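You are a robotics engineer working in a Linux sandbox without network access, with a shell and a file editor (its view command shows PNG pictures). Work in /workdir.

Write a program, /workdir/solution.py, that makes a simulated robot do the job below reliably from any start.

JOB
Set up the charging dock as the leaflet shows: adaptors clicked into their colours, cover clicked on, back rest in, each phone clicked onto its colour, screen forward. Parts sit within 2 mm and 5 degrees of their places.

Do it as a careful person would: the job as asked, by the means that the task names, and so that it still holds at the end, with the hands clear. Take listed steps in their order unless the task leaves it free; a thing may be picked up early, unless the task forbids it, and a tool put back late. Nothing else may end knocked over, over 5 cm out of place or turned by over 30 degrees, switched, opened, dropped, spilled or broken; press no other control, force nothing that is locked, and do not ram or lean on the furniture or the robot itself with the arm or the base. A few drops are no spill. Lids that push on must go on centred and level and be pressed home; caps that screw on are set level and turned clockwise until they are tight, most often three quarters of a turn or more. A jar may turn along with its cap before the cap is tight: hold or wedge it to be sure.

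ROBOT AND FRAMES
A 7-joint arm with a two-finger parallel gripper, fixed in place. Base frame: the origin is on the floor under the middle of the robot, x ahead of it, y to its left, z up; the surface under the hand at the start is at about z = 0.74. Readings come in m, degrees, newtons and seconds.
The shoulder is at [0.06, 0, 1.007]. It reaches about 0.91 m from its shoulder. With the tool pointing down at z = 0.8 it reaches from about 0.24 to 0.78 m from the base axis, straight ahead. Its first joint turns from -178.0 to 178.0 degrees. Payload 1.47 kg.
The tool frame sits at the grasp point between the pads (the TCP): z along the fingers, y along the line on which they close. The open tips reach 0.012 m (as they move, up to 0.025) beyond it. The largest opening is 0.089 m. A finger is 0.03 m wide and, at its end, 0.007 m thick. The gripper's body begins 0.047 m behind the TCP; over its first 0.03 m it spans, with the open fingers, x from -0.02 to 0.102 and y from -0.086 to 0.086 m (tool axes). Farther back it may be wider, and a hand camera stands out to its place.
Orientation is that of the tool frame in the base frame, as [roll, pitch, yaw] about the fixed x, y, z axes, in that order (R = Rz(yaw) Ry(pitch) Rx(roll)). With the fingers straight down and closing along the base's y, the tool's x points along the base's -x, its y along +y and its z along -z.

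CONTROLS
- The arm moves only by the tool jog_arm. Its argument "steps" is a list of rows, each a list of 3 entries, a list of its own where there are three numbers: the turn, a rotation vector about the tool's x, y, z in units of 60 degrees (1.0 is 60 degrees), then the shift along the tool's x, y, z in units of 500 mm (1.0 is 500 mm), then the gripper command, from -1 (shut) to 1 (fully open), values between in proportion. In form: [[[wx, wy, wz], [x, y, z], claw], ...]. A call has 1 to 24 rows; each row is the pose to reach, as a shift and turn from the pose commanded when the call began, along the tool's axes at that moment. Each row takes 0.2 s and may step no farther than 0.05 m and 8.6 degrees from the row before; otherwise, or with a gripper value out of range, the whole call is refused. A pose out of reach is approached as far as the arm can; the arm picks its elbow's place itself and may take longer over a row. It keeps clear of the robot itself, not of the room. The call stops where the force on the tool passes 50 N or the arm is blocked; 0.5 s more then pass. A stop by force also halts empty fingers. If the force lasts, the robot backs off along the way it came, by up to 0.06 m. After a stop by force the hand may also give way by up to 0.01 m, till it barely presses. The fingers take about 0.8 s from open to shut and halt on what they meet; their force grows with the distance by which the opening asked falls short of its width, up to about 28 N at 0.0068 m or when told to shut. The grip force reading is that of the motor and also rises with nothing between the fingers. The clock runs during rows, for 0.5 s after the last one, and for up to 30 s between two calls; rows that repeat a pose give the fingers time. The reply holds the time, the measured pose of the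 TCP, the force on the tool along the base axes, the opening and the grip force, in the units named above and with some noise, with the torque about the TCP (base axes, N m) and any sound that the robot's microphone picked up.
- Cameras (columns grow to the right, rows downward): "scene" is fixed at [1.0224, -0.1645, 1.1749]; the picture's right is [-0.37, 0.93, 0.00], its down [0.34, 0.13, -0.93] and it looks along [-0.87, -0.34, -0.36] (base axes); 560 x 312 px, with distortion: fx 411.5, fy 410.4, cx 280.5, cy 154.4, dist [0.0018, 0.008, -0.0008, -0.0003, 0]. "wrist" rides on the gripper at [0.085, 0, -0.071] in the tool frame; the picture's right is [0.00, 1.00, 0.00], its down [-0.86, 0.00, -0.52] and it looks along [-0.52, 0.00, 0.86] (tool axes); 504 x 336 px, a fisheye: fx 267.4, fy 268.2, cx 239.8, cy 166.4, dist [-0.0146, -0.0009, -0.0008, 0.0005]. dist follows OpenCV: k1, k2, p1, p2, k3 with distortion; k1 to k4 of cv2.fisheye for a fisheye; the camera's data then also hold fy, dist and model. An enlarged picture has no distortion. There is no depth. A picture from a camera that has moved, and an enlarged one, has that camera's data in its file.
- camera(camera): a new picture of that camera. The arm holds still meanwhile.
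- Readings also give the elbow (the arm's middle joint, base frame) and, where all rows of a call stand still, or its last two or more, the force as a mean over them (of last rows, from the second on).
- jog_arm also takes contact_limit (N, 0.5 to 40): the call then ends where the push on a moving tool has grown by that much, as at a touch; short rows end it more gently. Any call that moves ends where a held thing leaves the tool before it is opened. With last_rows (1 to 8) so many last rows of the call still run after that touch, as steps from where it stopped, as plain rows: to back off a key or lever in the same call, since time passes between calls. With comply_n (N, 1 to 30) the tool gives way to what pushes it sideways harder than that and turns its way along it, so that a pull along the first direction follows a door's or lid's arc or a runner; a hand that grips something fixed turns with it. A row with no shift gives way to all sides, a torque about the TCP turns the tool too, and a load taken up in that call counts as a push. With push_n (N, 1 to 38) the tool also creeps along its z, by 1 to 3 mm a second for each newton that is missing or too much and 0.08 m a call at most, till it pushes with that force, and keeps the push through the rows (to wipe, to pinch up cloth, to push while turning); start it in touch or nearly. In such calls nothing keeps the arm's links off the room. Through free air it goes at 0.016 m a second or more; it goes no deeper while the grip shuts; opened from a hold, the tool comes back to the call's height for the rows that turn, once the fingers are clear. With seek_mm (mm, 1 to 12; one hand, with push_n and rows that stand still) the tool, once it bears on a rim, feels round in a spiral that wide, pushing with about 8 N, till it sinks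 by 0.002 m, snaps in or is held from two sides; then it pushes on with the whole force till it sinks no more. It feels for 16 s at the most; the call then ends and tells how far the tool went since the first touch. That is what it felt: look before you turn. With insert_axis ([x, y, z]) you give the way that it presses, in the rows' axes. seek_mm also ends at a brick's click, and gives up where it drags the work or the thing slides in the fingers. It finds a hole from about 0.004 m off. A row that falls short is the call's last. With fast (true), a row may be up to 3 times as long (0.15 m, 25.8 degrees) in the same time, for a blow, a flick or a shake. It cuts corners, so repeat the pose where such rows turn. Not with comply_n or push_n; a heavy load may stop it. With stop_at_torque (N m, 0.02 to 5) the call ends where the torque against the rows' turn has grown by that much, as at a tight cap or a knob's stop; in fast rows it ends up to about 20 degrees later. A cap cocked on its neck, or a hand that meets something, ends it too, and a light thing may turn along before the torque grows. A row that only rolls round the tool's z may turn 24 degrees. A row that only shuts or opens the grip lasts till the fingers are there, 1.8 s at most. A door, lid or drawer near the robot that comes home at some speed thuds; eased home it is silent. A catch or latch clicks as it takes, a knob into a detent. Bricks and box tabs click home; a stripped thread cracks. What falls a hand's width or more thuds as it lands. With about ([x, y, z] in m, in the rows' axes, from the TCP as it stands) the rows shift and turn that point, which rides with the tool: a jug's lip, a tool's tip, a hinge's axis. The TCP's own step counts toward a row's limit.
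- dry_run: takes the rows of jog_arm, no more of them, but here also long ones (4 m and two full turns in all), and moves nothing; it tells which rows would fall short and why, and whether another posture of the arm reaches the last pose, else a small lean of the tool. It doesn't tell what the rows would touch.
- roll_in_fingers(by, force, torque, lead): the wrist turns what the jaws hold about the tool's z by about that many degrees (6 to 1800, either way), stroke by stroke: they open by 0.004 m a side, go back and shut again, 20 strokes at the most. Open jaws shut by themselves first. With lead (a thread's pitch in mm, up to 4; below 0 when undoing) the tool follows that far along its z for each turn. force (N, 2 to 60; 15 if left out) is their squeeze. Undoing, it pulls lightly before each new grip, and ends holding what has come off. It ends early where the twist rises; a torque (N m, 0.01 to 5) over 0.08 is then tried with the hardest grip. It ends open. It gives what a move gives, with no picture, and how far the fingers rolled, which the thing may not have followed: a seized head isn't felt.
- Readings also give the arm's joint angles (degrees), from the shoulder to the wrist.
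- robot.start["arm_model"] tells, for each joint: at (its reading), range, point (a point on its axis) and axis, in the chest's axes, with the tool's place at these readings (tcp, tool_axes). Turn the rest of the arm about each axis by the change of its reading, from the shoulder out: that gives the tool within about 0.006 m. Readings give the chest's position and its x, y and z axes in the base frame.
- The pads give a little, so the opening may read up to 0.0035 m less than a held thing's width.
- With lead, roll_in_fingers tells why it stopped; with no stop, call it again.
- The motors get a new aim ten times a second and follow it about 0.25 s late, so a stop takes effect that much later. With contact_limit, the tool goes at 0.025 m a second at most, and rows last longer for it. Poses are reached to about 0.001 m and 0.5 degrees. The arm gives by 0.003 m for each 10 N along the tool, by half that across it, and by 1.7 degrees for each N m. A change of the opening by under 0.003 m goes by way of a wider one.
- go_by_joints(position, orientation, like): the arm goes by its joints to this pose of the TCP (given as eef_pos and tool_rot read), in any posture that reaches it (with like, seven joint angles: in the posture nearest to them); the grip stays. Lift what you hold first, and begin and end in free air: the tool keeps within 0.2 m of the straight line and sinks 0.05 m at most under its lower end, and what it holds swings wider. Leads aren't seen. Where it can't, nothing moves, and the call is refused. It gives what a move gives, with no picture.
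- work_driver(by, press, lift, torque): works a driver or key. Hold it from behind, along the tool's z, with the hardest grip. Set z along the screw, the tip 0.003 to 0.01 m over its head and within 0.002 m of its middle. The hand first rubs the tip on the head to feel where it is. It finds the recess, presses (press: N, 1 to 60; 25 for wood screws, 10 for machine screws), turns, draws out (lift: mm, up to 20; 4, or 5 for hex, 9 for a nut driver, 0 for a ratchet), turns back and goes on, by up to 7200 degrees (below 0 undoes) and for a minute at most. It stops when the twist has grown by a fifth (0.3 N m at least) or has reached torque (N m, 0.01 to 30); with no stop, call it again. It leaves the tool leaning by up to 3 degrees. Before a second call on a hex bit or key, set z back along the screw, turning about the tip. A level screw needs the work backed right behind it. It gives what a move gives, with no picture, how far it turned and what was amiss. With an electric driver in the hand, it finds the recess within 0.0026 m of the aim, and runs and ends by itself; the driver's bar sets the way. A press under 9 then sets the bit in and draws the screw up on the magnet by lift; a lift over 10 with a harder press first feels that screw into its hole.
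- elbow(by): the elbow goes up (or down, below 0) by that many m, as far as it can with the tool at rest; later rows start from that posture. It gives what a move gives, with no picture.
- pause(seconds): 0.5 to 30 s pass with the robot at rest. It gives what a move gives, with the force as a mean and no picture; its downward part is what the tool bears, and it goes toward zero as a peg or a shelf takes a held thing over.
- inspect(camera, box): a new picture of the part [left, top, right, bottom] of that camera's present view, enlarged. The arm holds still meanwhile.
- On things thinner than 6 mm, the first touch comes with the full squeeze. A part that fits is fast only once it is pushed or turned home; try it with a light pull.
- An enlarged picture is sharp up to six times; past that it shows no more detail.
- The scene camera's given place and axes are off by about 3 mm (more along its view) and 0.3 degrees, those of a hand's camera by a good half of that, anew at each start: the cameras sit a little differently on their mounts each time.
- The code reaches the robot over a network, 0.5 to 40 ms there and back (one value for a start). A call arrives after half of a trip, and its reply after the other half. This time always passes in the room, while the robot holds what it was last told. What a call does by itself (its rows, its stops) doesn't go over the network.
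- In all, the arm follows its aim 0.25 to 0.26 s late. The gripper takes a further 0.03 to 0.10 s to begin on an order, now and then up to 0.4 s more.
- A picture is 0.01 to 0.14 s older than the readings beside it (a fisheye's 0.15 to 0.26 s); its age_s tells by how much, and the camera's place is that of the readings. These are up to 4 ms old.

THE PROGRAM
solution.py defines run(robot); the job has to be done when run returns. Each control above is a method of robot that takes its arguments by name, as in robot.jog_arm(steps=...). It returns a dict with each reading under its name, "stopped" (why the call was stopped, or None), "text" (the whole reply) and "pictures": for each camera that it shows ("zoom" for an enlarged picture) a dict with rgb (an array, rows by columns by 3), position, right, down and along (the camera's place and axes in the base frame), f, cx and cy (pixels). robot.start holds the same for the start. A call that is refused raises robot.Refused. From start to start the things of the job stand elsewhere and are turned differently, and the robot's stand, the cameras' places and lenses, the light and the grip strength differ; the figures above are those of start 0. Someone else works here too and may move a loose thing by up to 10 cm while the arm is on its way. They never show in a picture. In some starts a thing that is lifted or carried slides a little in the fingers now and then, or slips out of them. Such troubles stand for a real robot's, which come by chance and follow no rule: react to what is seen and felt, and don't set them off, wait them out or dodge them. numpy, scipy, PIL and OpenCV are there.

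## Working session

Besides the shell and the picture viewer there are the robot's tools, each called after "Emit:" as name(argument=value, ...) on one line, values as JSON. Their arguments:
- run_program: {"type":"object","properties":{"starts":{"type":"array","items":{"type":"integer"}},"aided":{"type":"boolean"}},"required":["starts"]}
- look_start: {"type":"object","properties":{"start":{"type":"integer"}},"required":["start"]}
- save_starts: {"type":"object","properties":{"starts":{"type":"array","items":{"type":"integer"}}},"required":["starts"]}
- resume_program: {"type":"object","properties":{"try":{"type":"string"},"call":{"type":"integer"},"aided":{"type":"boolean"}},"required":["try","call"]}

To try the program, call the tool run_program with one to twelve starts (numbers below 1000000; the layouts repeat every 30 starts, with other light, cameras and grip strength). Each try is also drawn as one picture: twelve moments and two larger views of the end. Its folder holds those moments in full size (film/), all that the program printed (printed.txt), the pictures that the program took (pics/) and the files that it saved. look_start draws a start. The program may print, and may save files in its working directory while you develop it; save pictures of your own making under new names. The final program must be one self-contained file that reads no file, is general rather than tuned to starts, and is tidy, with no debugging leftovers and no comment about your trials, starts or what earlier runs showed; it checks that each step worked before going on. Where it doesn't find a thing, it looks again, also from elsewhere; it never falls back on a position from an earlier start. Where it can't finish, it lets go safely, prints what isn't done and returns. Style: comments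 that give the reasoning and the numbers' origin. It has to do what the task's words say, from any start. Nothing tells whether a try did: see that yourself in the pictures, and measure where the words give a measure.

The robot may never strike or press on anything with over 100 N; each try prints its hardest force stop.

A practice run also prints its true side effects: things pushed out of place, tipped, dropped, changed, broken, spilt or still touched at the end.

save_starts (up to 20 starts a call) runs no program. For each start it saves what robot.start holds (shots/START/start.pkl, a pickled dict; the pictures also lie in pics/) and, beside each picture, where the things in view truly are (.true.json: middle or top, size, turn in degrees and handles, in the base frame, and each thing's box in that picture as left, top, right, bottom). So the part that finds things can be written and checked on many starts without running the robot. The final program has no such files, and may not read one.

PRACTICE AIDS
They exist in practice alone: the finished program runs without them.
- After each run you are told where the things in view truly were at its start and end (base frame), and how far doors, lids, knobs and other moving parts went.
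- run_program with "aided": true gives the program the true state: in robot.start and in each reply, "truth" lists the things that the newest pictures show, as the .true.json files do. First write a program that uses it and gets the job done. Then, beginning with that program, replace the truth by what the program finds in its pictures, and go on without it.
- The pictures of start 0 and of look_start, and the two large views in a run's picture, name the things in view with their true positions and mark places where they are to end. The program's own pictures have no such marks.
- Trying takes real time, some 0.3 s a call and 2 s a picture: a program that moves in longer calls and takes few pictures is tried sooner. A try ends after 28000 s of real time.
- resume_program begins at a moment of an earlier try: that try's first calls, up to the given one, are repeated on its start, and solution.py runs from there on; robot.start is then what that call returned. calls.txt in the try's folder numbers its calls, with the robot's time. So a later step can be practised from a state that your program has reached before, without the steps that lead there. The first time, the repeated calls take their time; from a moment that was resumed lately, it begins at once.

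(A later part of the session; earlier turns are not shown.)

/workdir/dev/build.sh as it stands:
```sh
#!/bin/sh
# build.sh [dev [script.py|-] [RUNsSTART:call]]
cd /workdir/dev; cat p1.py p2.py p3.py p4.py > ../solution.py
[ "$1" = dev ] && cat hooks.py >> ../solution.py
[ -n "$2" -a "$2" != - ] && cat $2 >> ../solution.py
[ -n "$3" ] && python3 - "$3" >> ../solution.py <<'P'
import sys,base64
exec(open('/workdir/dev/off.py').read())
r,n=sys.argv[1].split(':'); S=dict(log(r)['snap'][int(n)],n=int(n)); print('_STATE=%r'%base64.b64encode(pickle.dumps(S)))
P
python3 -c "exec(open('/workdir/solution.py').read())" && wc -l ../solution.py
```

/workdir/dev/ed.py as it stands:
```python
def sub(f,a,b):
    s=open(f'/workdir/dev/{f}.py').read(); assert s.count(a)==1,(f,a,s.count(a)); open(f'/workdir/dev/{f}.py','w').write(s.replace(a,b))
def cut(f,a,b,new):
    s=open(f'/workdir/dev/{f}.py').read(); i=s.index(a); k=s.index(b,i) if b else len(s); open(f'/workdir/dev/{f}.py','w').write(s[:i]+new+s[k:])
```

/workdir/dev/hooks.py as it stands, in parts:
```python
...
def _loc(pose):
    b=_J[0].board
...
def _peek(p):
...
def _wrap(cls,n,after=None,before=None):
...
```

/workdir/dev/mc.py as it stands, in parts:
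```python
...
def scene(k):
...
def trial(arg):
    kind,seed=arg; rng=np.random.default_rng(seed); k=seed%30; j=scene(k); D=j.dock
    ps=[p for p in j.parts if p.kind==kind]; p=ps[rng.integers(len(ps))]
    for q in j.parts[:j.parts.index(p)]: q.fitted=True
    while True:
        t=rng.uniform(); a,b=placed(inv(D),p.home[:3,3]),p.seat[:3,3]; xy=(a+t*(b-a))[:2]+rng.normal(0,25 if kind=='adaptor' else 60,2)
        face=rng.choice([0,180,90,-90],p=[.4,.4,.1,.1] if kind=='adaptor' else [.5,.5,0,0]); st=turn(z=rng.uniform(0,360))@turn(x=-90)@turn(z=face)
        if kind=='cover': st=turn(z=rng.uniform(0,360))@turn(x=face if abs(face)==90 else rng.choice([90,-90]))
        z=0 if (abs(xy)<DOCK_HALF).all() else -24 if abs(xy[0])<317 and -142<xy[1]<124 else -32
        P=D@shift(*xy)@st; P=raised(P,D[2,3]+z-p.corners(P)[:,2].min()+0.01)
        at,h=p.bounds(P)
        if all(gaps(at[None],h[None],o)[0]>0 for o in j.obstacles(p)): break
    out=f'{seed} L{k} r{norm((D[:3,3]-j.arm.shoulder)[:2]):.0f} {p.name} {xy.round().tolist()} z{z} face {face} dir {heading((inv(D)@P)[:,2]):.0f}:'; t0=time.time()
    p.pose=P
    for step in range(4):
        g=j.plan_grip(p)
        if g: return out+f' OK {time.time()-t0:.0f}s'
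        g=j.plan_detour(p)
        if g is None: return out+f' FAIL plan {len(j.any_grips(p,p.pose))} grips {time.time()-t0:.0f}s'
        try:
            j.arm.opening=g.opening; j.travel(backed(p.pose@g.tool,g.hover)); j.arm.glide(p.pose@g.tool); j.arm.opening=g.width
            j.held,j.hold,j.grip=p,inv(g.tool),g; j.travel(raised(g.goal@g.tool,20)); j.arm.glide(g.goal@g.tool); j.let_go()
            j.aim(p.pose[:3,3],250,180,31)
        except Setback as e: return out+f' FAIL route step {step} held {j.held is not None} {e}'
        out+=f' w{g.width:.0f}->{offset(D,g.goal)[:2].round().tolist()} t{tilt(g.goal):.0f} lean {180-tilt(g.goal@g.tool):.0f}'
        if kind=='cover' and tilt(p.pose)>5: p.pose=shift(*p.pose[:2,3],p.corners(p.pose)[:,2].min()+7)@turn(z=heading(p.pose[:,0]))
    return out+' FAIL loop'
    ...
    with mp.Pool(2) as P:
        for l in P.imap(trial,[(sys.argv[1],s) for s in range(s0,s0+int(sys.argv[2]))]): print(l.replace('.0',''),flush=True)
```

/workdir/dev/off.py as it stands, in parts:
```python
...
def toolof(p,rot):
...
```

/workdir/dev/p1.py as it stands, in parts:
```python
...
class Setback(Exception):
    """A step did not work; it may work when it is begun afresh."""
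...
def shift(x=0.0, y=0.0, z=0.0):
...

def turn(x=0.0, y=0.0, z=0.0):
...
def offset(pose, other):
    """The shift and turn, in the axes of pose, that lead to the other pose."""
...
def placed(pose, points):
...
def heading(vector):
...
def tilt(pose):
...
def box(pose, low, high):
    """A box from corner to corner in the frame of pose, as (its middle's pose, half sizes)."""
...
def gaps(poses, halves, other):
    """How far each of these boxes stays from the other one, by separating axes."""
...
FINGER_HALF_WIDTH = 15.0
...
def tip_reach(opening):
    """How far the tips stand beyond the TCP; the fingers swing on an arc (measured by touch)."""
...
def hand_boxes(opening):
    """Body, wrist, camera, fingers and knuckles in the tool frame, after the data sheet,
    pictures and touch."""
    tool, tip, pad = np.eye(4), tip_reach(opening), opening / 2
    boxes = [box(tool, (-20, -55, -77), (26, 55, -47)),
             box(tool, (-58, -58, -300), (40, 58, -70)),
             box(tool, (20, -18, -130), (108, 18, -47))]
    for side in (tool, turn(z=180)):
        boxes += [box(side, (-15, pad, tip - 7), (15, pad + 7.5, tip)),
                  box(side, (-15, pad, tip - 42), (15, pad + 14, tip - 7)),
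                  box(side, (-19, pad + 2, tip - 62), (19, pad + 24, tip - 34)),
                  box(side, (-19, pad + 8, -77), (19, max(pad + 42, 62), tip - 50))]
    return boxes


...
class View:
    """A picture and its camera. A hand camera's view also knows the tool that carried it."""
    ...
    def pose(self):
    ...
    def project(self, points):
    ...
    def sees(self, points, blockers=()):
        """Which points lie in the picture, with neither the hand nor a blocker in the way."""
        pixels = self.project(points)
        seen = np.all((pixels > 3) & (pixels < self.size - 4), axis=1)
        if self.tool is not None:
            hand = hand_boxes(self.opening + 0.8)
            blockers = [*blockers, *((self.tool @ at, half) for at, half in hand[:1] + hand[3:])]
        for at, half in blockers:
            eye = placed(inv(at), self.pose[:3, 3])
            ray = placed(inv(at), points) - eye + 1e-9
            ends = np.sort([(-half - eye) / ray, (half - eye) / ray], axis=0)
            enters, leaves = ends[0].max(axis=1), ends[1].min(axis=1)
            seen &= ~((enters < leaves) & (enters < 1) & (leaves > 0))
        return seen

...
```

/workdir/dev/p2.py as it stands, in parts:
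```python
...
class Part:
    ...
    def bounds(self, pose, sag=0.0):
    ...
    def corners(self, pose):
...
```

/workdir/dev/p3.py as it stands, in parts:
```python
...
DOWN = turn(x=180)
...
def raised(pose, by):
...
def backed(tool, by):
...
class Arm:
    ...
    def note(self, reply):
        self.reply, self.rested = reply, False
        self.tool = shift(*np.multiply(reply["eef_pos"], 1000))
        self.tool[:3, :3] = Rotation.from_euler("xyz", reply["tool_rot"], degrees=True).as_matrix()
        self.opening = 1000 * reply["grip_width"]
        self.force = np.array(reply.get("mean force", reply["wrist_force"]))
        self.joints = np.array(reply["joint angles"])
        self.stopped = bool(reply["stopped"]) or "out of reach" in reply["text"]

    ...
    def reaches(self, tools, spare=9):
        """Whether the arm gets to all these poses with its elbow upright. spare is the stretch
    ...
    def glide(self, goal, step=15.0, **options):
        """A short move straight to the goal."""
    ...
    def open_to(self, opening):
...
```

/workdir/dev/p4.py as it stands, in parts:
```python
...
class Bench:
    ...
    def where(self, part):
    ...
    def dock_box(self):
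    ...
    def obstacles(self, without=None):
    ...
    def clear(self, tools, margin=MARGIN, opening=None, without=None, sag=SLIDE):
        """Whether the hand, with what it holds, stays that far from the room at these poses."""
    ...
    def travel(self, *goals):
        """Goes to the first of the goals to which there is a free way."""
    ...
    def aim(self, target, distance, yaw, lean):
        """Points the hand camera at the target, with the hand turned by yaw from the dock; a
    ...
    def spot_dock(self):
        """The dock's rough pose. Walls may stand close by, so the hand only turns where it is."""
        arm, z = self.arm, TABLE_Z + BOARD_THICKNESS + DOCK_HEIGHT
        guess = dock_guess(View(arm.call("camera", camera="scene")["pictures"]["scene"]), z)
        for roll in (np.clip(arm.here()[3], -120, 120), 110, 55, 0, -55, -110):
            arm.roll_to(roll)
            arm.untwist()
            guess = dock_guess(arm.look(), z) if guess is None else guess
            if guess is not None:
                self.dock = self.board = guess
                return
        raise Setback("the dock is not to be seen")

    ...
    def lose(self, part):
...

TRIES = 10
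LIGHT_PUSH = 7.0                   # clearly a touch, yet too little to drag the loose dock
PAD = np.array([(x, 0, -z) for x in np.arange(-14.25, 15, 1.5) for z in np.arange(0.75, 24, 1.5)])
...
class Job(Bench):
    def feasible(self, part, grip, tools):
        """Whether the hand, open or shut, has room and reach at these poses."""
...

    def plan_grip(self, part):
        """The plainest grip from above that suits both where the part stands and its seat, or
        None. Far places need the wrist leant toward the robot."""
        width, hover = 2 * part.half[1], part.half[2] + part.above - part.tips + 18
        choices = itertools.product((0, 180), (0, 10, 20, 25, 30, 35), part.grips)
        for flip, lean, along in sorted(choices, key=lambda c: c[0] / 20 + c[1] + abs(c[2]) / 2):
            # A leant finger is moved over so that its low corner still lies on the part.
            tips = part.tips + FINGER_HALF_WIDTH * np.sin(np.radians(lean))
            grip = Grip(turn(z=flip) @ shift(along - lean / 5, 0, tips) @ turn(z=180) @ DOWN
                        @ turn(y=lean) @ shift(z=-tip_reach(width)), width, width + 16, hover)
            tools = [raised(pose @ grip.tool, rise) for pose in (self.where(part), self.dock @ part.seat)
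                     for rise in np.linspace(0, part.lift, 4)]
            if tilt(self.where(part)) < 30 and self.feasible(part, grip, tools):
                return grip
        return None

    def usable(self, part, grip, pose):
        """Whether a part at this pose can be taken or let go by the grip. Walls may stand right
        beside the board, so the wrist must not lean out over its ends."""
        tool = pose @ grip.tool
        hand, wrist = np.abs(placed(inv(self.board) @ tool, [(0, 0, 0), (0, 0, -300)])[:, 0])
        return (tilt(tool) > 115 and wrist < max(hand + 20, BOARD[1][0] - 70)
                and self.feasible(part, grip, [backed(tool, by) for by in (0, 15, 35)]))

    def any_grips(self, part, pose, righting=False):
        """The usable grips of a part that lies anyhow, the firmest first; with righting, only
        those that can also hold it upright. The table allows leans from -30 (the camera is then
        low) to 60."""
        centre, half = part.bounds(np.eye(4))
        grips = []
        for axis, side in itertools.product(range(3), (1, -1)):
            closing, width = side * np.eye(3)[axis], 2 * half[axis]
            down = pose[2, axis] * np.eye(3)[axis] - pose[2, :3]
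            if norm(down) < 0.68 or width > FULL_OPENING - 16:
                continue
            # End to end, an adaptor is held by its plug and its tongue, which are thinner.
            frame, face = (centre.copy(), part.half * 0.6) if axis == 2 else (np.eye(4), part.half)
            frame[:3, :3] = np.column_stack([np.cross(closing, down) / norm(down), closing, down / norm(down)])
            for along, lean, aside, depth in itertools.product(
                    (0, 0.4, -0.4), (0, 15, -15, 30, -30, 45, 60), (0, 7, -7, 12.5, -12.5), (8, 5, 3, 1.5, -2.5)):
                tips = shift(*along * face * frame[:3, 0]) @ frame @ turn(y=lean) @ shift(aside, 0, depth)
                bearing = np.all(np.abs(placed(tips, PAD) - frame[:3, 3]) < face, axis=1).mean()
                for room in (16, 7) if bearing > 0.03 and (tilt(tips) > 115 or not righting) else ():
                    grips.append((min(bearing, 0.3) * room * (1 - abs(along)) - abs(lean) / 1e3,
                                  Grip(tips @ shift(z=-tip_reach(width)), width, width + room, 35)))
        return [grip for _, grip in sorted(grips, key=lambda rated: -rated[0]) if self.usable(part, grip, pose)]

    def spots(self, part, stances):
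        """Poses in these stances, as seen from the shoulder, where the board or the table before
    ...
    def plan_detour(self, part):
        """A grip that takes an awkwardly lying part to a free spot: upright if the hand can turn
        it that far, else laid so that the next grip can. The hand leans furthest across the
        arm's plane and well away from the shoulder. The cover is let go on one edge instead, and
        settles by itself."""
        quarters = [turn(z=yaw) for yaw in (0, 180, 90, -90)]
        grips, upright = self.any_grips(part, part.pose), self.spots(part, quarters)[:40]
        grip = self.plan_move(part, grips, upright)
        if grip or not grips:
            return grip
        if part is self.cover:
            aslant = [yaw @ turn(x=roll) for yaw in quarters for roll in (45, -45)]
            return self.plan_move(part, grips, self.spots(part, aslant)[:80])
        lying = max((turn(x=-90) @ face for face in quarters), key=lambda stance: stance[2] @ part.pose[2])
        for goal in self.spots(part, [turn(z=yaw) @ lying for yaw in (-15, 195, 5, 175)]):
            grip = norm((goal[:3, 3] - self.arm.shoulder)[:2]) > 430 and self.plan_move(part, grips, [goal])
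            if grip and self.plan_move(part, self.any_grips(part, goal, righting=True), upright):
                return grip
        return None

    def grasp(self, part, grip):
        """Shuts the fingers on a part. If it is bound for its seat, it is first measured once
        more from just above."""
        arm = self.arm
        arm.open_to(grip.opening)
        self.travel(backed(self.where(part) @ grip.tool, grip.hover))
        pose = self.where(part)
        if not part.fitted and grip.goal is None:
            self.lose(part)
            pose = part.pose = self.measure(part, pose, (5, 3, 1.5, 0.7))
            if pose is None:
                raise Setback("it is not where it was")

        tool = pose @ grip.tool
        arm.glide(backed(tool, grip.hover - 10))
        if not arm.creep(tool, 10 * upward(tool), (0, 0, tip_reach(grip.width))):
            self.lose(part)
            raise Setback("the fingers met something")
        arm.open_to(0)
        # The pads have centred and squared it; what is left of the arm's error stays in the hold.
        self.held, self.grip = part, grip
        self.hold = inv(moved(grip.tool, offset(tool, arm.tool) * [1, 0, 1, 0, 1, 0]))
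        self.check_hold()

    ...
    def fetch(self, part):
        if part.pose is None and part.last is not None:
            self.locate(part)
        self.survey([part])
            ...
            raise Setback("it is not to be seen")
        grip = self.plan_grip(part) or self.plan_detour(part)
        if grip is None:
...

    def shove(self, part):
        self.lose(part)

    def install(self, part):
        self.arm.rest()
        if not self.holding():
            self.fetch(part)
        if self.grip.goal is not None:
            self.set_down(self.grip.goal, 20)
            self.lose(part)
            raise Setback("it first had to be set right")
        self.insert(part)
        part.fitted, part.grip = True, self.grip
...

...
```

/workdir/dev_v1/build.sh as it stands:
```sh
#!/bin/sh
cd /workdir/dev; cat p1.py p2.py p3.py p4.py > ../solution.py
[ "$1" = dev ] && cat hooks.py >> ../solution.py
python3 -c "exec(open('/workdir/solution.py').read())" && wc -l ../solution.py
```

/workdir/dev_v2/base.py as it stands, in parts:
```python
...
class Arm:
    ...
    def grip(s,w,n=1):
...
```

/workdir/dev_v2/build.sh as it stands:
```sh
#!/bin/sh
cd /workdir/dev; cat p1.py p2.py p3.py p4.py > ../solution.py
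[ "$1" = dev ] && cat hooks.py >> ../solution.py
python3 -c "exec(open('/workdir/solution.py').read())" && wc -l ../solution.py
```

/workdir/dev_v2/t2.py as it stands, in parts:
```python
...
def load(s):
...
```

View /workdir/dev/a.png

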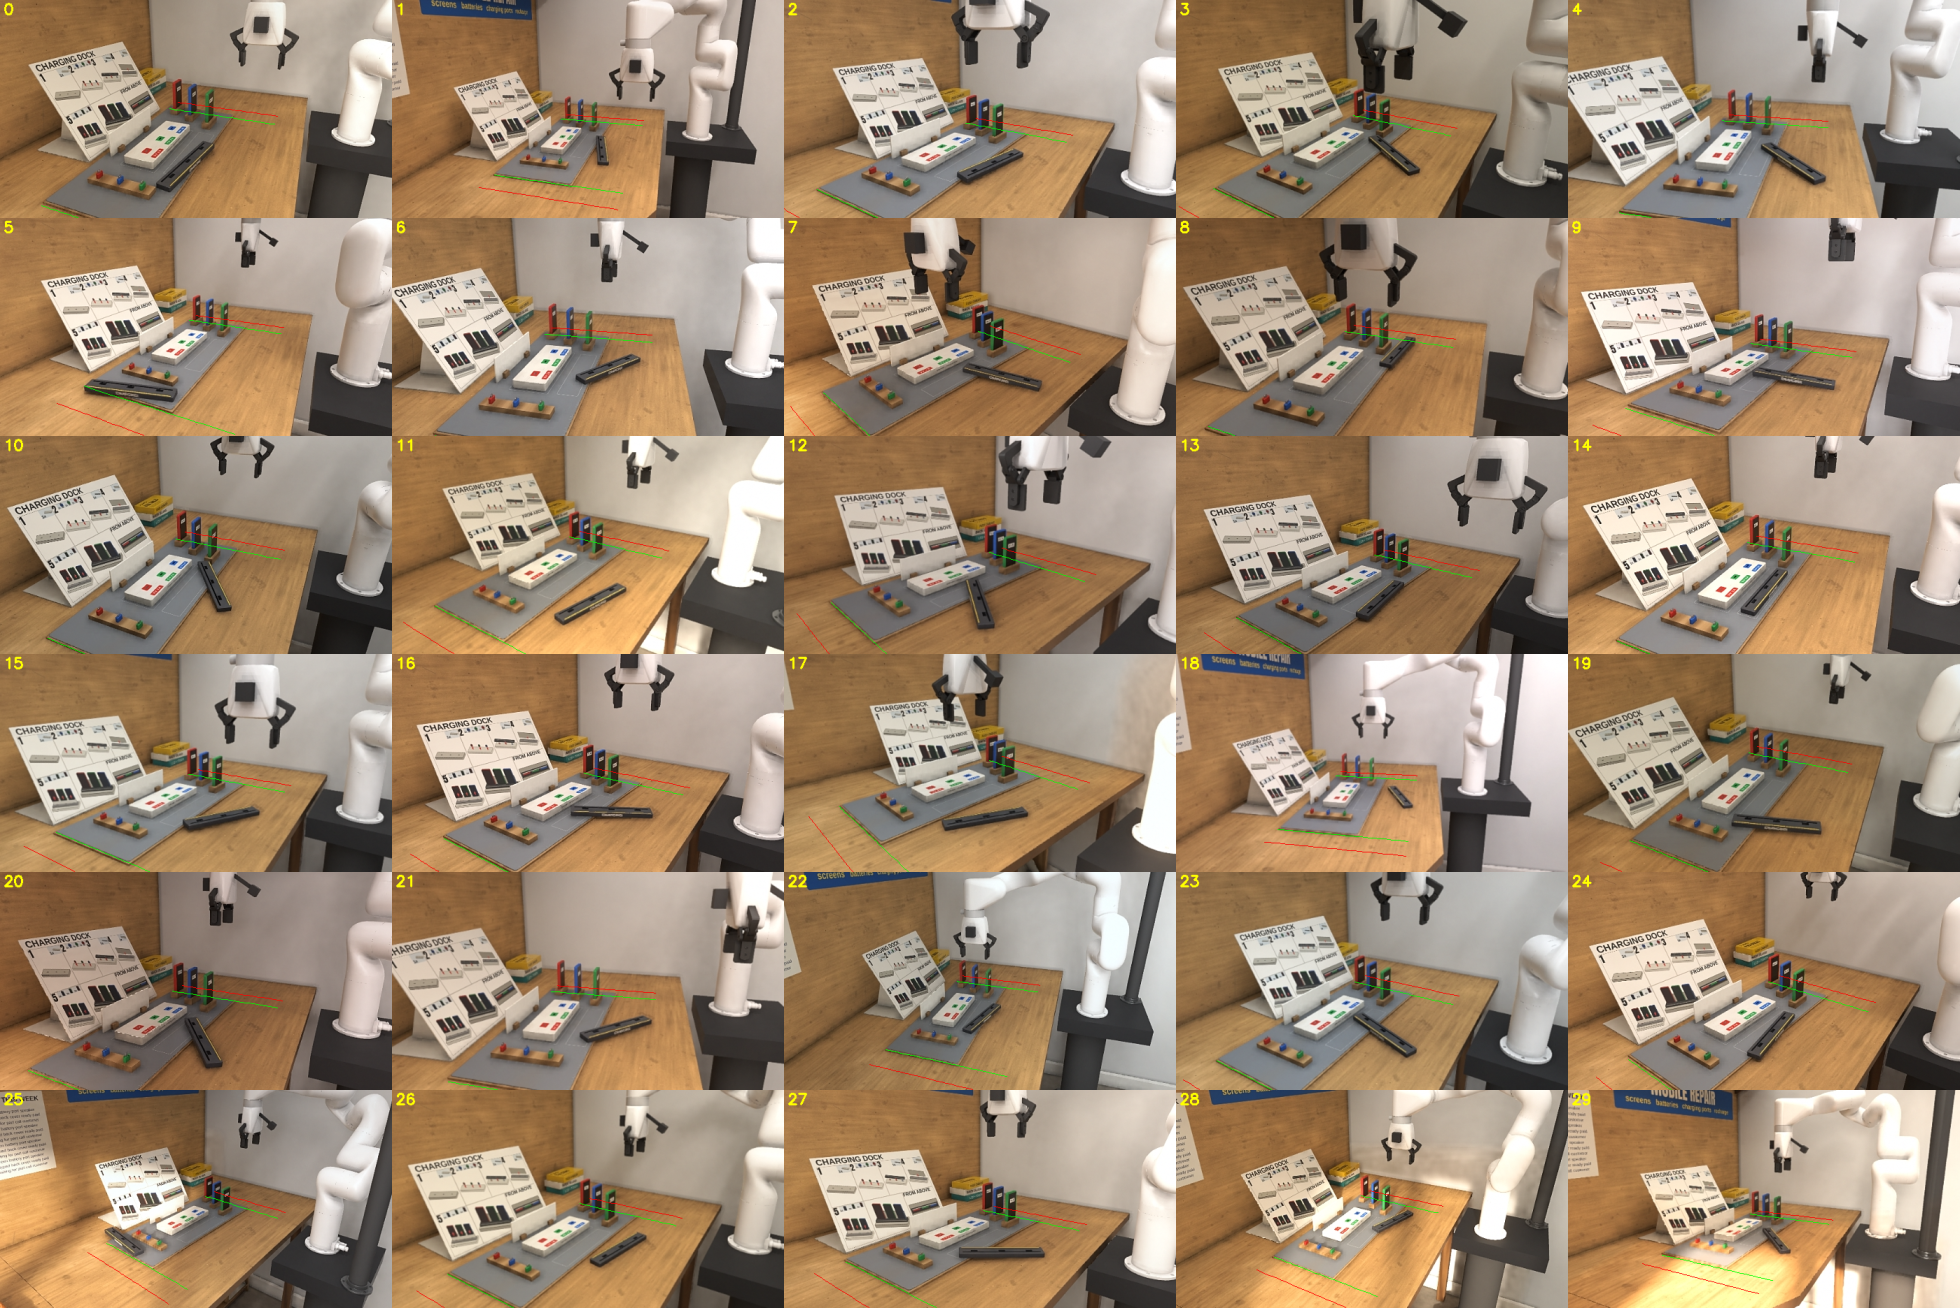

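```bash
cd /workdir && cat > dev/t4.py <<'E'
exec(open('/workdir/dev/mc.py').read().split("if __name__")[0])
ims=[]
for k in (4,3,8,18):
    j=scene(k); st=pickle.load(open(f'/workdir/shots/{k}/start.pkl','rb')); v=View(st['pictures']['scene']); K=4
    im=cv2.resize(v.rgb[...,::-1].astype(np.uint8),None,fx=K,fy=K,interpolation=cv2.INTER_CUBIC)
    pl=lambda P,c:cv2.polylines(im,[((v.project(P)+.5)*K).astype(np.int32)],False,c,1,cv2.LINE_AA)
    for x,c in ((450,(0,255,0)),(500,(0,0,255)),(550,(255,0,0))): pl(placed(j.board,[(x,y,-32) for y in np.linspace(-330,124,30)]),c)
    pl(placed(j.board,[(x,-330,-32) for x in np.linspace(-100,500,30)]),(255,0,255))
    T=toolof(st['eef_pos'],st['tool_rot'])
    for x,c in ((-20,(0,255,0)),(-42,(0,0,255)),(-58,(255,0,0)),(40,(0,0,255))): pl(placed(T,[(x,0,z) for z in np.linspace(-47,-300,9)]),c)
    pl(placed(T,[(20,0,-47),(102,0,-47),(102,0,-77),(20,0,-77)]),(0,255,255))
    c=v.project(placed(T,[(0,0,0)]))[0]*K; x0=int(np.clip(c[0]-350,0,im.shape[1]-800)); ims.append(im[:800,x0:x0+800])
cv2.imwrite('dev/a.png',np.vstack([np.hstack(ims[i:i+2]) for i in range(0,4,2)]))
E
OMP_NUM_THREADS=1 python3 dev/t4.py
```

```text
(no output)
```

View /workdir/dev/a.png

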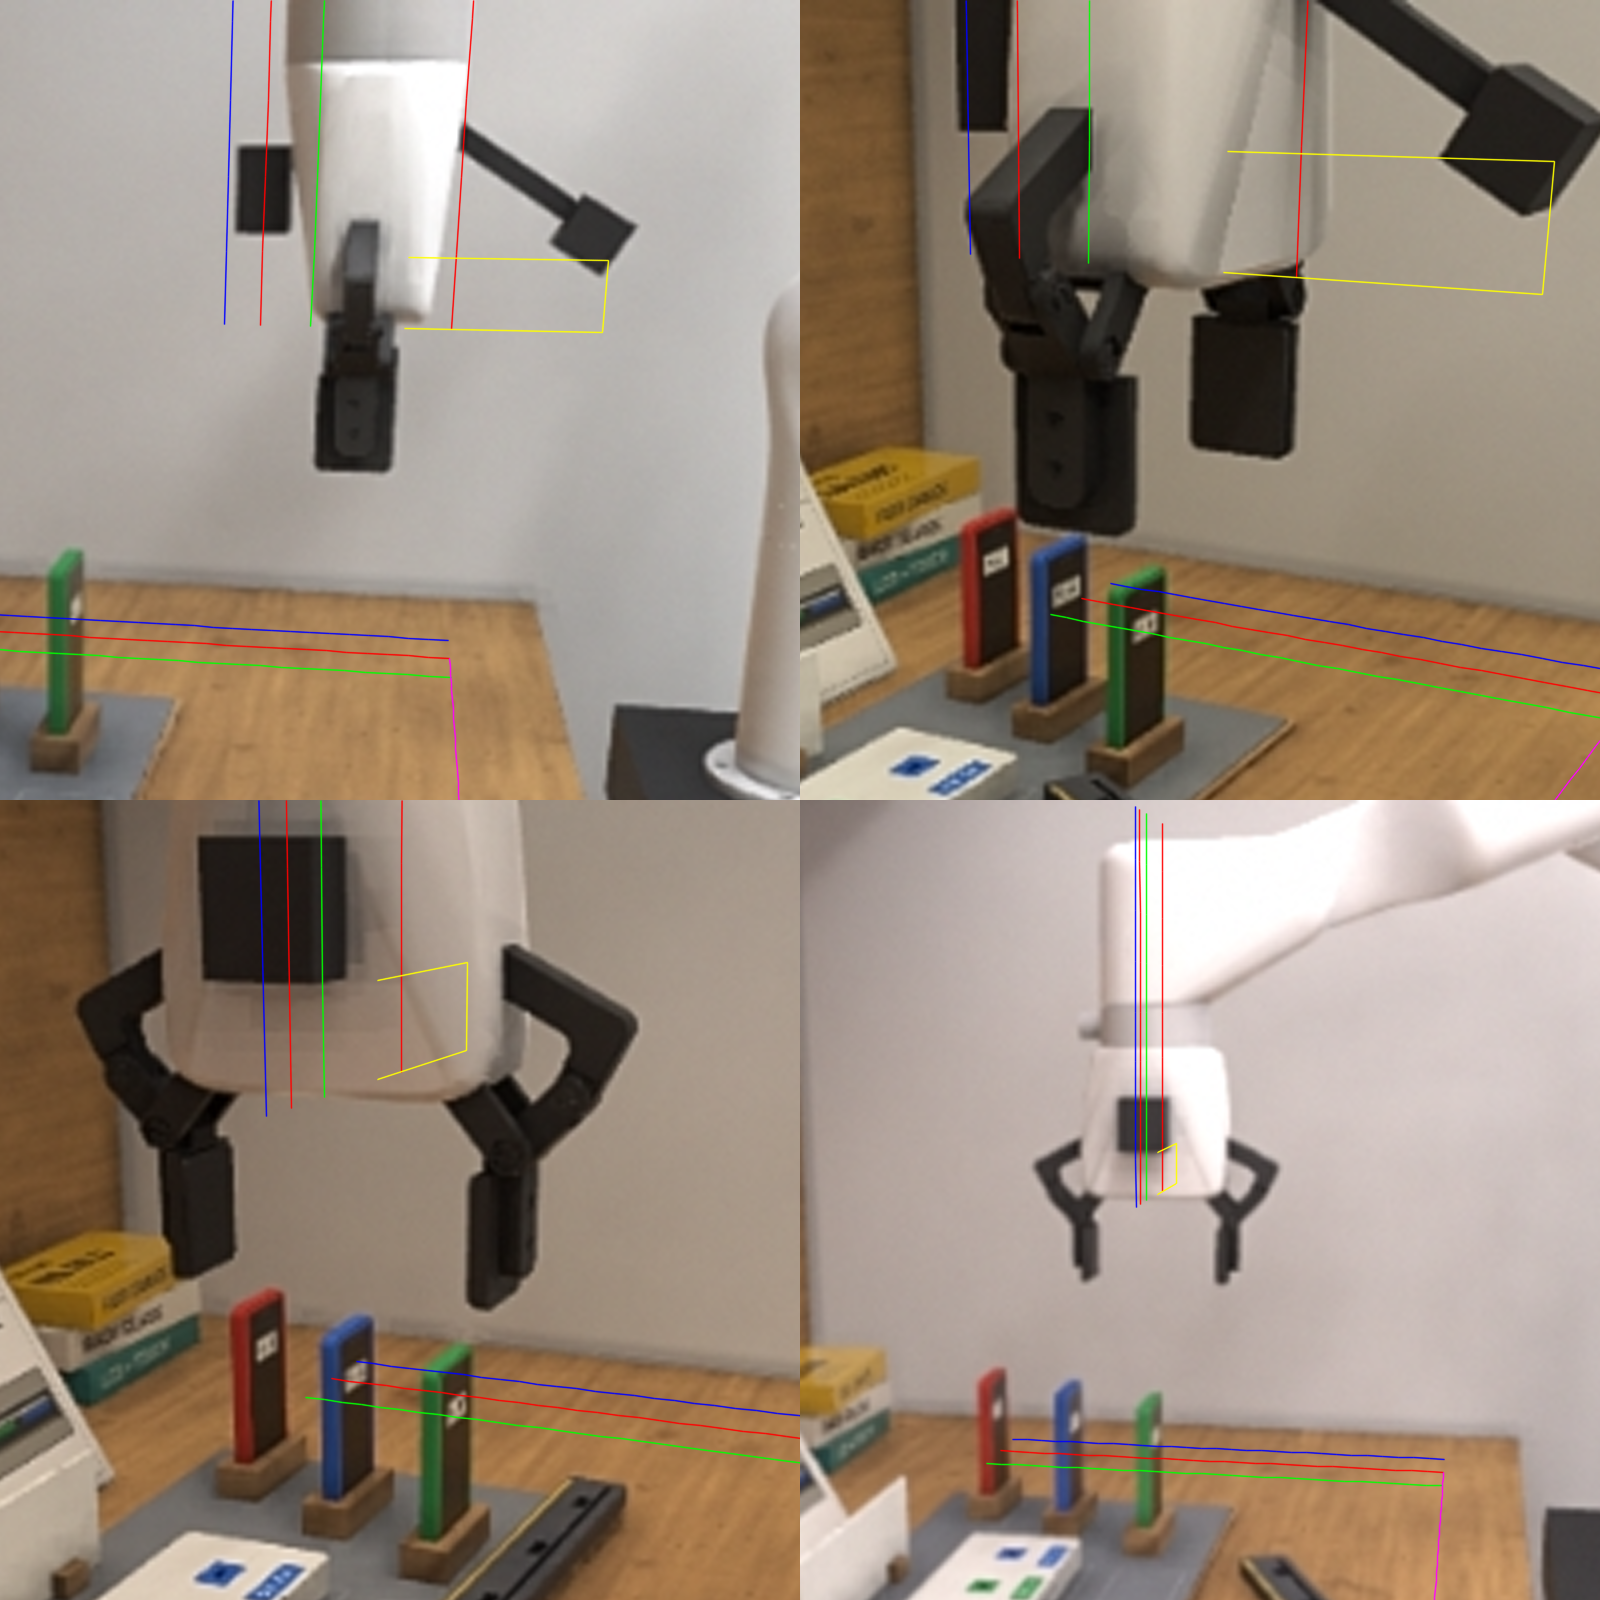

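```bash
cd /workdir && cat > dev/e1.py <<'E'
exec(open('/workdir/dev/ed.py').read())
cut('p1','    """Body, wrist, camera, fingers','    for side in (tool, turn(z=180)):','''    """Wrist, plug, camera, body, fingers and knuckles in the tool frame, after the data sheet,
    pictures and touch."""
    tool, tip, pad = np.eye(4), tip_reach(opening), opening / 2
    boxes = [box(tool, (-40, -58, -300), (40, 58, -77)),
             box(tool, (-58, -22, -130), (-30, 22, -82)),
             box(tool, (20, -18, -135), (110, 18, -63)),
             box(tool, (-20, -55, -77), (26, 55, -47))]
''')
sub('p1','''            hand = hand_boxes(self.opening + 0.8)
            blockers = [*blockers, *((self.tool @ at, half) for at, half in hand[:1] + hand[3:])]''','''            in_sight = hand_boxes(self.opening + 0.8)[3:]
            blockers = [*blockers, *((self.tool @ at, half) for at, half in in_sight)]''')
cut('p4','    def usable(self','    def any_grips','''    def usable(self, part, grip, pose):
        """Whether a part at this pose can be taken or let go by the grip."""
        tool = pose @ grip.tool
        return tilt(tool) > 115 and self.feasible(part, grip, [backed(tool, by) for by in (0, 15, 35)])

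''')
sub('p4','(0, 15, -15, 30, -30, 45, 60)','(0, 15, -15, 30, -30, 52, 60)')
sub('p4','''The table allows leans from -30 (the camera is then
        low) to 60."""''','''The table allows leans from -38 (the camera is then
        low) to 60."""''')
sub('p4','''        """The dock's rough pose. Walls may stand close by, so the hand only turns where it is."""''','''        """The dock's rough pose. Nothing is known of the room yet, so the hand only turns where it is."""''')
E
python3 dev/e1.py
sed -i 's/range(s0,s0+int(sys.argv\[2\]))/(eval(sys.argv[2]) if "," in sys.argv[2] else range(s0,s0+int(sys.argv[2])))/' dev/mc.py
OMP_NUM_THREADS=1 timeout 560 python3 dev/mc.py adaptor 5,13,24,9,17,21,0,2,3,14,22,32
```

```text
5 L5 r540 blue adaptor [-115, 13] z0 face -90 dir -35: w8->[-110, -85] t90 lean 0 w8->[-110, -85] t0 lean 38 OK 23s
13 L13 r598 blue adaptor [60, 0] z0 face 0 dir 71: w18->[0, -85] t90 lean 0 w18->[-110, -85] t0 lean 38 OK 14s
24 L24 r598 green adaptor [-157, -46] z-24 face 180 dir -65: w32->[-110, -85] t90 lean 0 w18->[-165, -190] t0 lean 38 OK 11s
9 L9 r593 green adaptor [-24, -20] z0 face 180 dir -95: w18->[55, -85] t90 lean 0 w18->[55, -85] t0 lean 38 OK 12s
17 L17 r621 blue adaptor [-181, -40] z-24 face 0 dir -131: FAIL plan 0 grips 7s
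21 L21 r593 red adaptor [-177, 62] z-24 face 180 dir 83: FAIL plan 0 grips 6s
0 L0 r620 blue adaptor [-120, -5] z0 face 90 dir 59: w8->[-110, -190] t90 lean 0 w8->[-110, -190] t0 lean 38 OK 22s
2 L2 r566 blue adaptor [-138, -68] z-24 face 180 dir -8: w32->[-110, -85] t90 lean 0 w18->[-110, -85] t0 lean 38 OK 13s
3 L3 r559 blue adaptor [-80, -27] z0 face 0 dir -129: w18->[-55, -85] t0 lean 38 OK 6s
14 L14 r574 red adaptor [-98, 37] z0 face 180 dir -1: w18->[-165, -120] t90 lean 0 w18->[-165, -120] t0 lean 38 OK 16s
22 L22 r580 blue adaptor [66, -10] z0 face 180 dir -51: w18->[55, -85] t90 lean 0 w18->[165, -190] t0 lean 38 w18->[165, -190] t0 lean 0 w18->[165, -190] t0 lean 0 FAIL loop
32 L2 r566 blue adaptor [-48, 12] z0 face 180 dir 80: w18->[-55, -85] t90 lean 0 w18->[-55, -85] t0 lean 38 OK 14s
```

```bash
cd /workdir && cat > dev/e1.py <<'E'
exec(open('/workdir/dev/ed.py').read())
sub('p4','''    def plan_grip(self, part):
        """The plainest grip from above that suits both where the part stands and its seat, or
        None. Far places need the wrist leant toward the robot."""
''','''    def plan_grip(self, part, pose):
        """The plainest grip from above that suits both the pose and the part's seat, or None.
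        Far places need the wrist leant toward the robot."""
''')
sub('p4','''            tools = [raised(pose @ grip.tool, rise) for pose in (self.where(part), self.dock @ part.seat)
                     for rise in np.linspace(0, part.lift, 4)]
            if tilt(self.where(part)) < 30 and''','''            tools = [raised(end @ grip.tool, rise) for end in (pose, self.dock @ part.seat)
                     for rise in np.linspace(0, part.lift, 4)]
            if tilt(pose) < 30 and''')
sub('p4','''        grips, upright = self.any_grips(part, part.pose), self.spots(part, quarters)[:40]
''','''        grips = self.any_grips(part, part.pose)
        upright = [goal for goal in self.spots(part, quarters)[:48] if self.plan_grip(part, goal)]
''')
sub('p4','self.plan_grip(part) or','self.plan_grip(part, part.pose) or')
sub('p4','TRIES = 10','TRIES = 15')
cut('p4','    def shove(self, part):','    def install(','''    def shove(self, part):
        """Pushes a part that offers no grip toward more room, with the shut fingers. A leaning
        part slides down flat as it is pushed along."""
        start, push = self.plan_shove(part)
        self.arm.open_to(0)
        self.travel(raised(start, 30))
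        self.lose(part)
        if self.arm.glide(start, 5, contact_limit=4):
            self.arm.glide(shift(*push) @ start, 5, contact_limit=6)
        self.arm.glide(shift(*-0.2 * push) @ self.arm.tool)

''')
sub('p4','    def grasp(self, part, grip):','''    def plan_shove(self, part):
        """The tool's pose beside a part, and the push from there that leaves it the most room.
        Pushes square to its sides count for more, as it then runs straight."""
        at, half = part.bounds(raised(part.pose, 2))
        foot = np.r_[at[:2, 3], part.corners(part.pose)[:, 2].min() + 2.5]
        pivot = shift(*foot) @ turn(z=heading(foot - self.arm.shoulder))
        others = [thing for thing in self.obstacles(part) if thing[0][2, 3] + thing[1][2] > foot[2]]
        ways = []
        for angle in np.arange(0, 360, 22.5):
            way = shift(*foot) @ turn(z=heading(at[:, np.argmax(half)]) + angle)
            swept = np.array([shift(*along * way[:3, 0]) @ at for along in np.linspace(0, SHOVE, 5)])
            room = np.min([gaps(swept, np.tile(half, (5, 1)), other) for other in others], axis=0)
            if room.min() > min(room[0], 1) - 1:
                ways.append((min(room[-1], 25) - 8 * abs(np.sin(np.radians(2 * angle))), way))
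        for (_, way), swing, aside, yaw in itertools.product(
                sorted(ways, key=lambda rated: -rated[0]), (0, 15, 30), (0, 8, -8), (90, -90, 0, 180)):
            tool = way @ shift(y=aside) @ turn(z=yaw) @ DOWN @ shift(z=-tip_reach(0))
            tool = raised(pivot @ turn(y=-swing) @ inv(pivot) @ tool, FINGER_HALF_WIDTH * np.sin(np.radians(swing)))
            line = [shift(*along * way[:3, 0]) @ tool for along in range(SHOVE, -160, -3)]
            free = next((k for k in range(SHOVE // 3, len(line)) if self.clear([line[k]], 2, 0)), None)
            if free is not None:
                tools = [*line[free - SHOVE // 3:free + 1], raised(line[free], 30)]
                if self.arm.reaches(tools) and self.clear(tools, 0.8, 0, part):
                    return line[free], SHOVE * way[:3, 0]
        raise Setback("it can be neither gripped nor pushed")

    def grasp(self, part, grip):''')
sub('p4','LIGHT_PUSH = 7.0 ','SHOVE = 45                         # enough to make room for a finger, with the way up to the part\nLIGHT_PUSH = 7.0 ')
sub('plan','j.plan_grip(p)','j.plan_grip(p,p.pose)')
sub('mc','g=j.plan_grip(p)','g=j.plan_grip(p,p.pose)')
sub('mc',"""        if g is None: return out+f' FAIL plan {len(j.any_grips(p,p.pose))} grips {time.time()-t0:.0f}s'
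""","""        if g is None:
            try: s,push=j.plan_shove(p); j.arm.opening=0; j.travel(raised(s,30)); j.arm.glide(s); j.arm.glide(shift(*push)@s); p.pose=shift(*push*.9)@p.pose; j.aim(p.pose[:3,3],250,180,31); out+=f' shove {(D[:3,:3].T@push)[:2].round().tolist()}'
            except Setback as e: return out+f' FAIL {e} {len(j.any_grips(p,p.pose))} grips {time.time()-t0:.0f}s'
            if kind=='cover': return out+f' OK {time.time()-t0:.0f}s'
            continue
""")
sub('mc','for step in range(4)','for step in range(6)')
sub('mc',"""        z=0 if""","""        if kind=='cover' and seed%3:
            a=np.radians(rng.uniform(38,65)); p.pose=None
            for y in np.arange(-80,-45,.2):
                P=D@shift(rng.uniform(-60,60) if y==-80 else offset(D,P)[0],y)@turn(x=np.degrees(a))@turn(z=180*(seed%2)); P=raised(P,D[2,3]-24-p.corners(P)[:,2].min()); at,h=p.bounds(P)
                if gaps(at[None],h[None],j.dock_box())[0]<0.1: break
            z=-24; xy=offset(D,P)[:2]; face=round(np.degrees(a)); break
        z=0 if""")
E
python3 dev/e1.py; OMP_NUM_THREADS=1 timeout 300 python3 dev/mc.py adaptor 17,21,22,; OMP_NUM_THREADS=1 timeout 270 python3 dev/mc.py cover 24
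```

```text
17 L17 r621 blue adaptor [-181, -40] z-24 face 0 dir -131: shove [3, -45] shove [43, -14] w18->[-110, -85] t0 lean 38 OK 26s
21 L21 r593 red adaptor [-177, 62] z-24 face 180 dir 83: shove [12, -43] w32->[-165, -120] t90 lean 0 w18->[-165, -120] t0 lean 38 OK 21s
22 L22 r580 blue adaptor [66, -10] z0 face 180 dir -51: w18->[55, -85] t90 lean 0 w18->[-110, -190] t0 lean 60 OK 15s
0 L0 r620 dark cover [-33, -7] z0 face 0 dir 59: w14->[-55, -250] t45 lean 45 OK 5s
1 L1 r598 dark cover [6, -58] z-24 face 49 dir -90: FAIL it can be neither gripped nor pushed 0 grips 17s
2 L2 r566 dark cover [-27, -63] z-24 face 39 dir -90: shove [45, 0] OK 17s
3 L3 r559 dark cover [-51, -127] z-24 face 180 dir -116: w14->[-55, -250] t45 lean 45 OK 8s
4 L4 r593 dark cover [45, -61] z-24 face 43 dir -90: shove [45, 0] OK 11s
5 L5 r540 dark cover [-54, -63] z-24 face 39 dir -90: FAIL it can be neither gripped nor pushed 0 grips 15s
6 L6 r607 dark cover [126, -240] z-32 face 0 dir 138: w14->[110, -250] t45 lean 45 OK 6s
7 L7 r580 dark cover [36, -55] z-24 face 60 dir -90: shove [45, 0] OK 16s
8 L8 r566 dark cover [-47, -58] z-24 face 48 dir -90: FAIL it can be neither gripped nor pushed 0 grips 16s
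9 L9 r593 dark cover [14, -125] z-24 face 180 dir 60: w14->[0, -250] t45 lean 45 OK 10s
10 L10 r598 dark cover [-9, -55] z-24 face 61 dir -90: shove [45, 0] OK 16s
11 L11 r616 dark cover [54, -62] z-24 face 42 dir -90: shove [45, -0] OK 7s
12 L12 r621 dark cover [-58, -16] z0 face 0 dir 148: w14->[-55, -250] t45 lean 45 OK 9s
13 L13 r598 dark cover [49, -64] z-24 face 38 dir -90: shove [45, -0] OK 11s
14 L14 r574 dark cover [-4, -56] z-24 face 57 dir -90: shove [45, 0] OK 14s
15 L15 r598 dark cover [39, -206] z-32 face 0 dir -92: w14->[55, -250] t45 lean 45 OK 10s
16 L16 r580 dark cover [-55, -55] z-24 face 61 dir -90: FAIL it can be neither gripped nor pushed 0 grips 17s
17 L17 r621 dark cover [28, -56] z-24 face 55 dir -90: shove [45, -0] OK 12s
18 L18 r580 dark cover [-37, -100] z-24 face 0 dir -67: w14->[-55, -250] t45 lean 45 OK 12s
19 L19 r621 dark cover [-23, -57] z-24 face 53 dir -90: shove [45, -0] OK 16s
20 L20 r593 dark cover [23, -54] z-24 face 65 dir -90: shove [45, 0] OK 10s
21 L21 r593 dark cover [-19, -123] z-24 face 0 dir -93: w14->[0, -250] t45 lean 45 OK 13s
22 L22 r580 dark cover [-54, -55] z-24 face 61 dir -90: FAIL it can be neither gripped nor pushed 0 grips 18s
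23 L23 r566 dark cover [26, -60] z-24 face 44 dir -90: FAIL it can be neither gripped nor pushed 0 grips 15s
```

```bash
cd /workdir && cat > dev/e1.py <<'E'
exec(open('/workdir/dev/ed.py').read())
cut('p4','    def plan_shove(self, part):','    def grasp(self','''    def pushes(self, part):
        """The free pushes for a part, those that leave it the most room first. Pushes square to
        its sides count for more, as it then runs straight."""
        at, half = part.bounds(raised(part.pose, 2))
        bottom = part.corners(part.pose)[:, 2].min()
        others = [thing for thing in self.obstacles(part) if thing[0][2, 3] + thing[1][2] > bottom + 2]
        rated = []
        for angle, length in itertools.product(np.arange(0, 360, 22.5), (45, 27)):
            push = placed(turn(z=heading(at[:, np.argmax(half)]) + angle), (length, 0, 0))
            swept = np.array([shift(*share * push) @ at for share in np.linspace(0, 1, 5)])
            room = np.min([gaps(swept, np.tile(half, (5, 1)), other) for other in others], axis=0)
            if room.min() > min(room[0], 1) - 1:
                rated.append((min(room[-1], 25) + length / 9 - 8 * abs(np.sin(np.radians(2 * angle))), push))
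        return [push for _, push in sorted(rated, key=lambda entry: -entry[0])]

    def plan_shove(self, part):
        """The pose of the shut fingers just beside a part, and their push from there."""
        corners = part.corners(part.pose)
        bottom, top = corners[:, 2].min(), corners[:, 2].max()
        for push, height, swing, aside, yaw in itertools.product(
                self.pushes(part), np.arange(bottom + 2.5, top - 5, 10), (0, 15, 30), (0, 8, -8), (90, -90, 0, 180)):
            foot = shift(*corners[:, :2].mean(axis=0), height)
            pivot = foot @ turn(z=heading(foot[:3, 3] - self.arm.shoulder))
            tool = foot @ turn(z=heading(push)) @ shift(y=aside) @ turn(z=yaw) @ DOWN @ shift(z=-tip_reach(0))
            tool = raised(pivot @ turn(y=-swing) @ inv(pivot) @ tool, FINGER_HALF_WIDTH * np.sin(np.radians(swing)))
            starts = (shift(*-back * push / norm(push)) @ tool for back in range(0, 160, 3))
            start = next((start for start in starts if self.clear([start], 2, 0)), None)
            if start is not None:
                tools = [raised(start, 30), *(shift(*share * push) @ start for share in np.linspace(0, 1, 5))]
                if self.arm.reaches(tools) and self.clear(tools, 0.8, 0, part):
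                    return start, push
        raise Setback("it can be neither gripped nor pushed")

''')
sub('p4','SHOVE = 45                         # enough to make room for a finger, with the way up to the part\n','')
E
python3 dev/e1.py; OMP_NUM_THREADS=1 timeout 500 python3 dev/mc.py cover 1,5,8,16,22,23,25,26,28,29,31,32,34,35,37,38,40,41,43,44
```

```text
1 L1 r598 dark cover [6, -58] z-24 face 49 dir -90: shove [-0, -45] OK 8s
5 L5 r540 dark cover [-54, -63] z-24 face 39 dir -90: shove [42, -17] OK 35s
8 L8 r566 dark cover [-47, -58] z-24 face 48 dir -90: shove [-0, -45] OK 8s
16 L16 r580 dark cover [-55, -55] z-24 face 61 dir -90: shove [-0, -45] OK 10s
22 L22 r580 dark cover [-54, -55] z-24 face 61 dir -90: shove [-0, -45] OK 8s
23 L23 r566 dark cover [26, -60] z-24 face 44 dir -90: shove [-17, -42] OK 9s
25 L25 r574 dark cover [-45, -55] z-24 face 59 dir -90: shove [-0, -45] OK 7s
26 L26 r616 dark cover [7, -61] z-24 face 43 dir -90: shove [-42, -17] OK 44s
28 L28 r599 dark cover [4, -54] z-24 face 64 dir -90: shove [-0, -45] OK 9s
29 L29 r593 dark cover [-57, -58] z-24 face 48 dir -90: shove [-0, -45] OK 7s
31 L1 r598 dark cover [57, -61] z-24 face 43 dir -90: shove [45, -0] OK 22s
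32 L2 r566 dark cover [40, -56] z-24 face 56 dir -90: shove [-32, -32] OK 10s
34 L4 r593 dark cover [3, -55] z-24 face 62 dir -90: shove [-0, -45] OK 9s
35 L5 r540 dark cover [37, -54] z-24 face 63 dir -90: shove [-32, -32] OK 16s
37 L7 r580 dark cover [-38, -63] z-24 face 40 dir -90: shove [45, 0] OK 80s
38 L8 r566 dark cover [-44, -57] z-24 face 51 dir -90: shove [-0, -45] OK 11s
40 L10 r598 dark cover [12, -59] z-24 face 47 dir -90: shove [-0, -45] OK 10s
41 L11 r616 dark cover [-19, -56] z-24 face 54 dir -90: shove [-0, -45] OK 9s
43 L13 r598 dark cover [-10, -60] z-24 face 45 dir -90: shove [-0, -45] OK 11s
44 L14 r574 dark cover [21, -59] z-24 face 47 dir -90: shove [-17, -42] OK 11s
```

```bash
cd /workdir && cat > dev/e1.py <<'E'
exec(open('/workdir/dev/ed.py').read())
sub('p4','''Pushes square to
        its sides count for more, as it then runs straight."""''','''It runs straightest
        when pushed square to a side; a long part would spin or topple unless pushed lengthwise."""''')
sub('p4','np.arange(0, 360, 22.5), (45, 27))','np.arange(0, 360, 180 if half.max() > 50 else 22.5), (45, 27))')
sub('p4','''            starts = (shift(*-back * push / norm(push)) @ tool for back in range(0, 160, 3))
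''','''            way = push / norm(push)
            starts = (shift(*-(np.ptp(corners @ way) / 2 + back) * way) @ tool for back in range(4, 26, 3))
''')
E
python3 dev/e1.py; OMP_NUM_THREADS=1 timeout 500 python3 dev/mc.py cover 1,5,8,16,22,23,25,26,28,29,31,32,34,35,37,38,40,41,43,44
```

```text
1 L1 r598 dark cover [6, -58] z-24 face 49 dir -90: shove [-45, 0] OK 5s
5 L5 r540 dark cover [-54, -63] z-24 face 39 dir -90: shove [45, -0] OK 3s
8 L8 r566 dark cover [-47, -58] z-24 face 48 dir -90: shove [45, 0] OK 3s
16 L16 r580 dark cover [-55, -55] z-24 face 61 dir -90: shove [45, 0] OK 4s
22 L22 r580 dark cover [-54, -55] z-24 face 61 dir -90: shove [45, 0] OK 4s
23 L23 r566 dark cover [26, -60] z-24 face 44 dir -90: shove [-45, 0] OK 5s
25 L25 r574 dark cover [-45, -55] z-24 face 59 dir -90: shove [45, -0] OK 4s
26 L26 r616 dark cover [7, -61] z-24 face 43 dir -90: shove [27, 0] OK 4s
28 L28 r599 dark cover [4, -54] z-24 face 64 dir -90: shove [45, 0] OK 4s
29 L29 r593 dark cover [-57, -58] z-24 face 48 dir -90: shove [45, -0] OK 3s
31 L1 r598 dark cover [57, -61] z-24 face 43 dir -90: shove [45, -0] OK 5s
32 L2 r566 dark cover [40, -56] z-24 face 56 dir -90: shove [45, 0] OK 4s
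34 L4 r593 dark cover [3, -55] z-24 face 62 dir -90: shove [45, 0] OK 4s
35 L5 r540 dark cover [37, -54] z-24 face 63 dir -90: shove [-45, 0] OK 7s
37 L7 r580 dark cover [-38, -63] z-24 face 40 dir -90: shove [45, 0] OK 2s
38 L8 r566 dark cover [-44, -57] z-24 face 51 dir -90: shove [45, 0] OK 4s
40 L10 r598 dark cover [12, -59] z-24 face 47 dir -90: shove [-45, 0] OK 5s
41 L11 r616 dark cover [-19, -56] z-24 face 54 dir -90: shove [-45, 0] OK 3s
43 L13 r598 dark cover [-10, -60] z-24 face 45 dir -90: shove [-45, 0] OK 5s
44 L14 r574 dark cover [21, -59] z-24 face 47 dir -90: shove [-45, 0] OK 6s
```

```bash
cd /workdir && cat > dev/mkdrop.py <<'E'
# mkdrop.py '{start:{name:(at,by)}}'  -> dev/script.py : whole job, with the named parts let fall at `at` (board frame)
import sys,pickle
plan=eval(sys.argv[1]); tab=[(pickle.load(open(f'/workdir/shots/{k%30}/start.pkl','rb'))['joint angles'],v) for k,v in plan.items()]
open('/workdir/dev/script.py','w').write(f'''
_PLAN={tab!r}
_DROP={{}}
_wrap(Job,'__init__',lambda s,r,a:_DROP.update(min(_PLAN,key=lambda e:norm(np.subtract(e[0],a.robot.start['joint angles'])))[1]))
_insert=Job.insert
def _drop_insert(j,p):
    if p.name not in _DROP: return _insert(j,p)
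    at,by=_DROP.pop(p.name)
    j.travel(*(j.board@shift(*at)@shift(z=h)@turn(z=y)@turn(*by)@inv(j.hold) for h in (0,10,20) for y in (0,180,90,-90)))
    j.arm.open_to(j.grip.width+25); j.arm.glide(backed(j.arm.tool,40)); print('DROP',p.name,at,by,'call',_N[0]); _peek(p); j.lose(p)
    raise Setback('dropped')
Job.insert=_drop_insert
_wrap(Job,'plan_shove',lambda s,r,p:print(f'[{{_N[0]}}] SHOVE',_loc(p.pose),'from',_loc(r[0]),'by',(s.board[:3,:3].T@r[1]).round().tolist()))
''')
E
python3 dev/mkdrop.py '{5:{"red adaptor":((-60,-62,30),(10,0,0)),"dark cover":((-20,-56,25),(0,0,0))},11:{"green adaptor":((-165,-20,25),(8,0,20)),"dark cover":((20,-50,30),(0,0,0))},3:{"blue adaptor":((35,0,40),(10,0,0)),"red phone":((150,-170,70),(8,0,0))},12:{"dark cover":((0,-10,45),(0,0,20)),"blue phone":((100,-100,80),(-8,0,0))}}' && sh dev/build.sh dev script.py
```

```text
1613 ../solution.py
```

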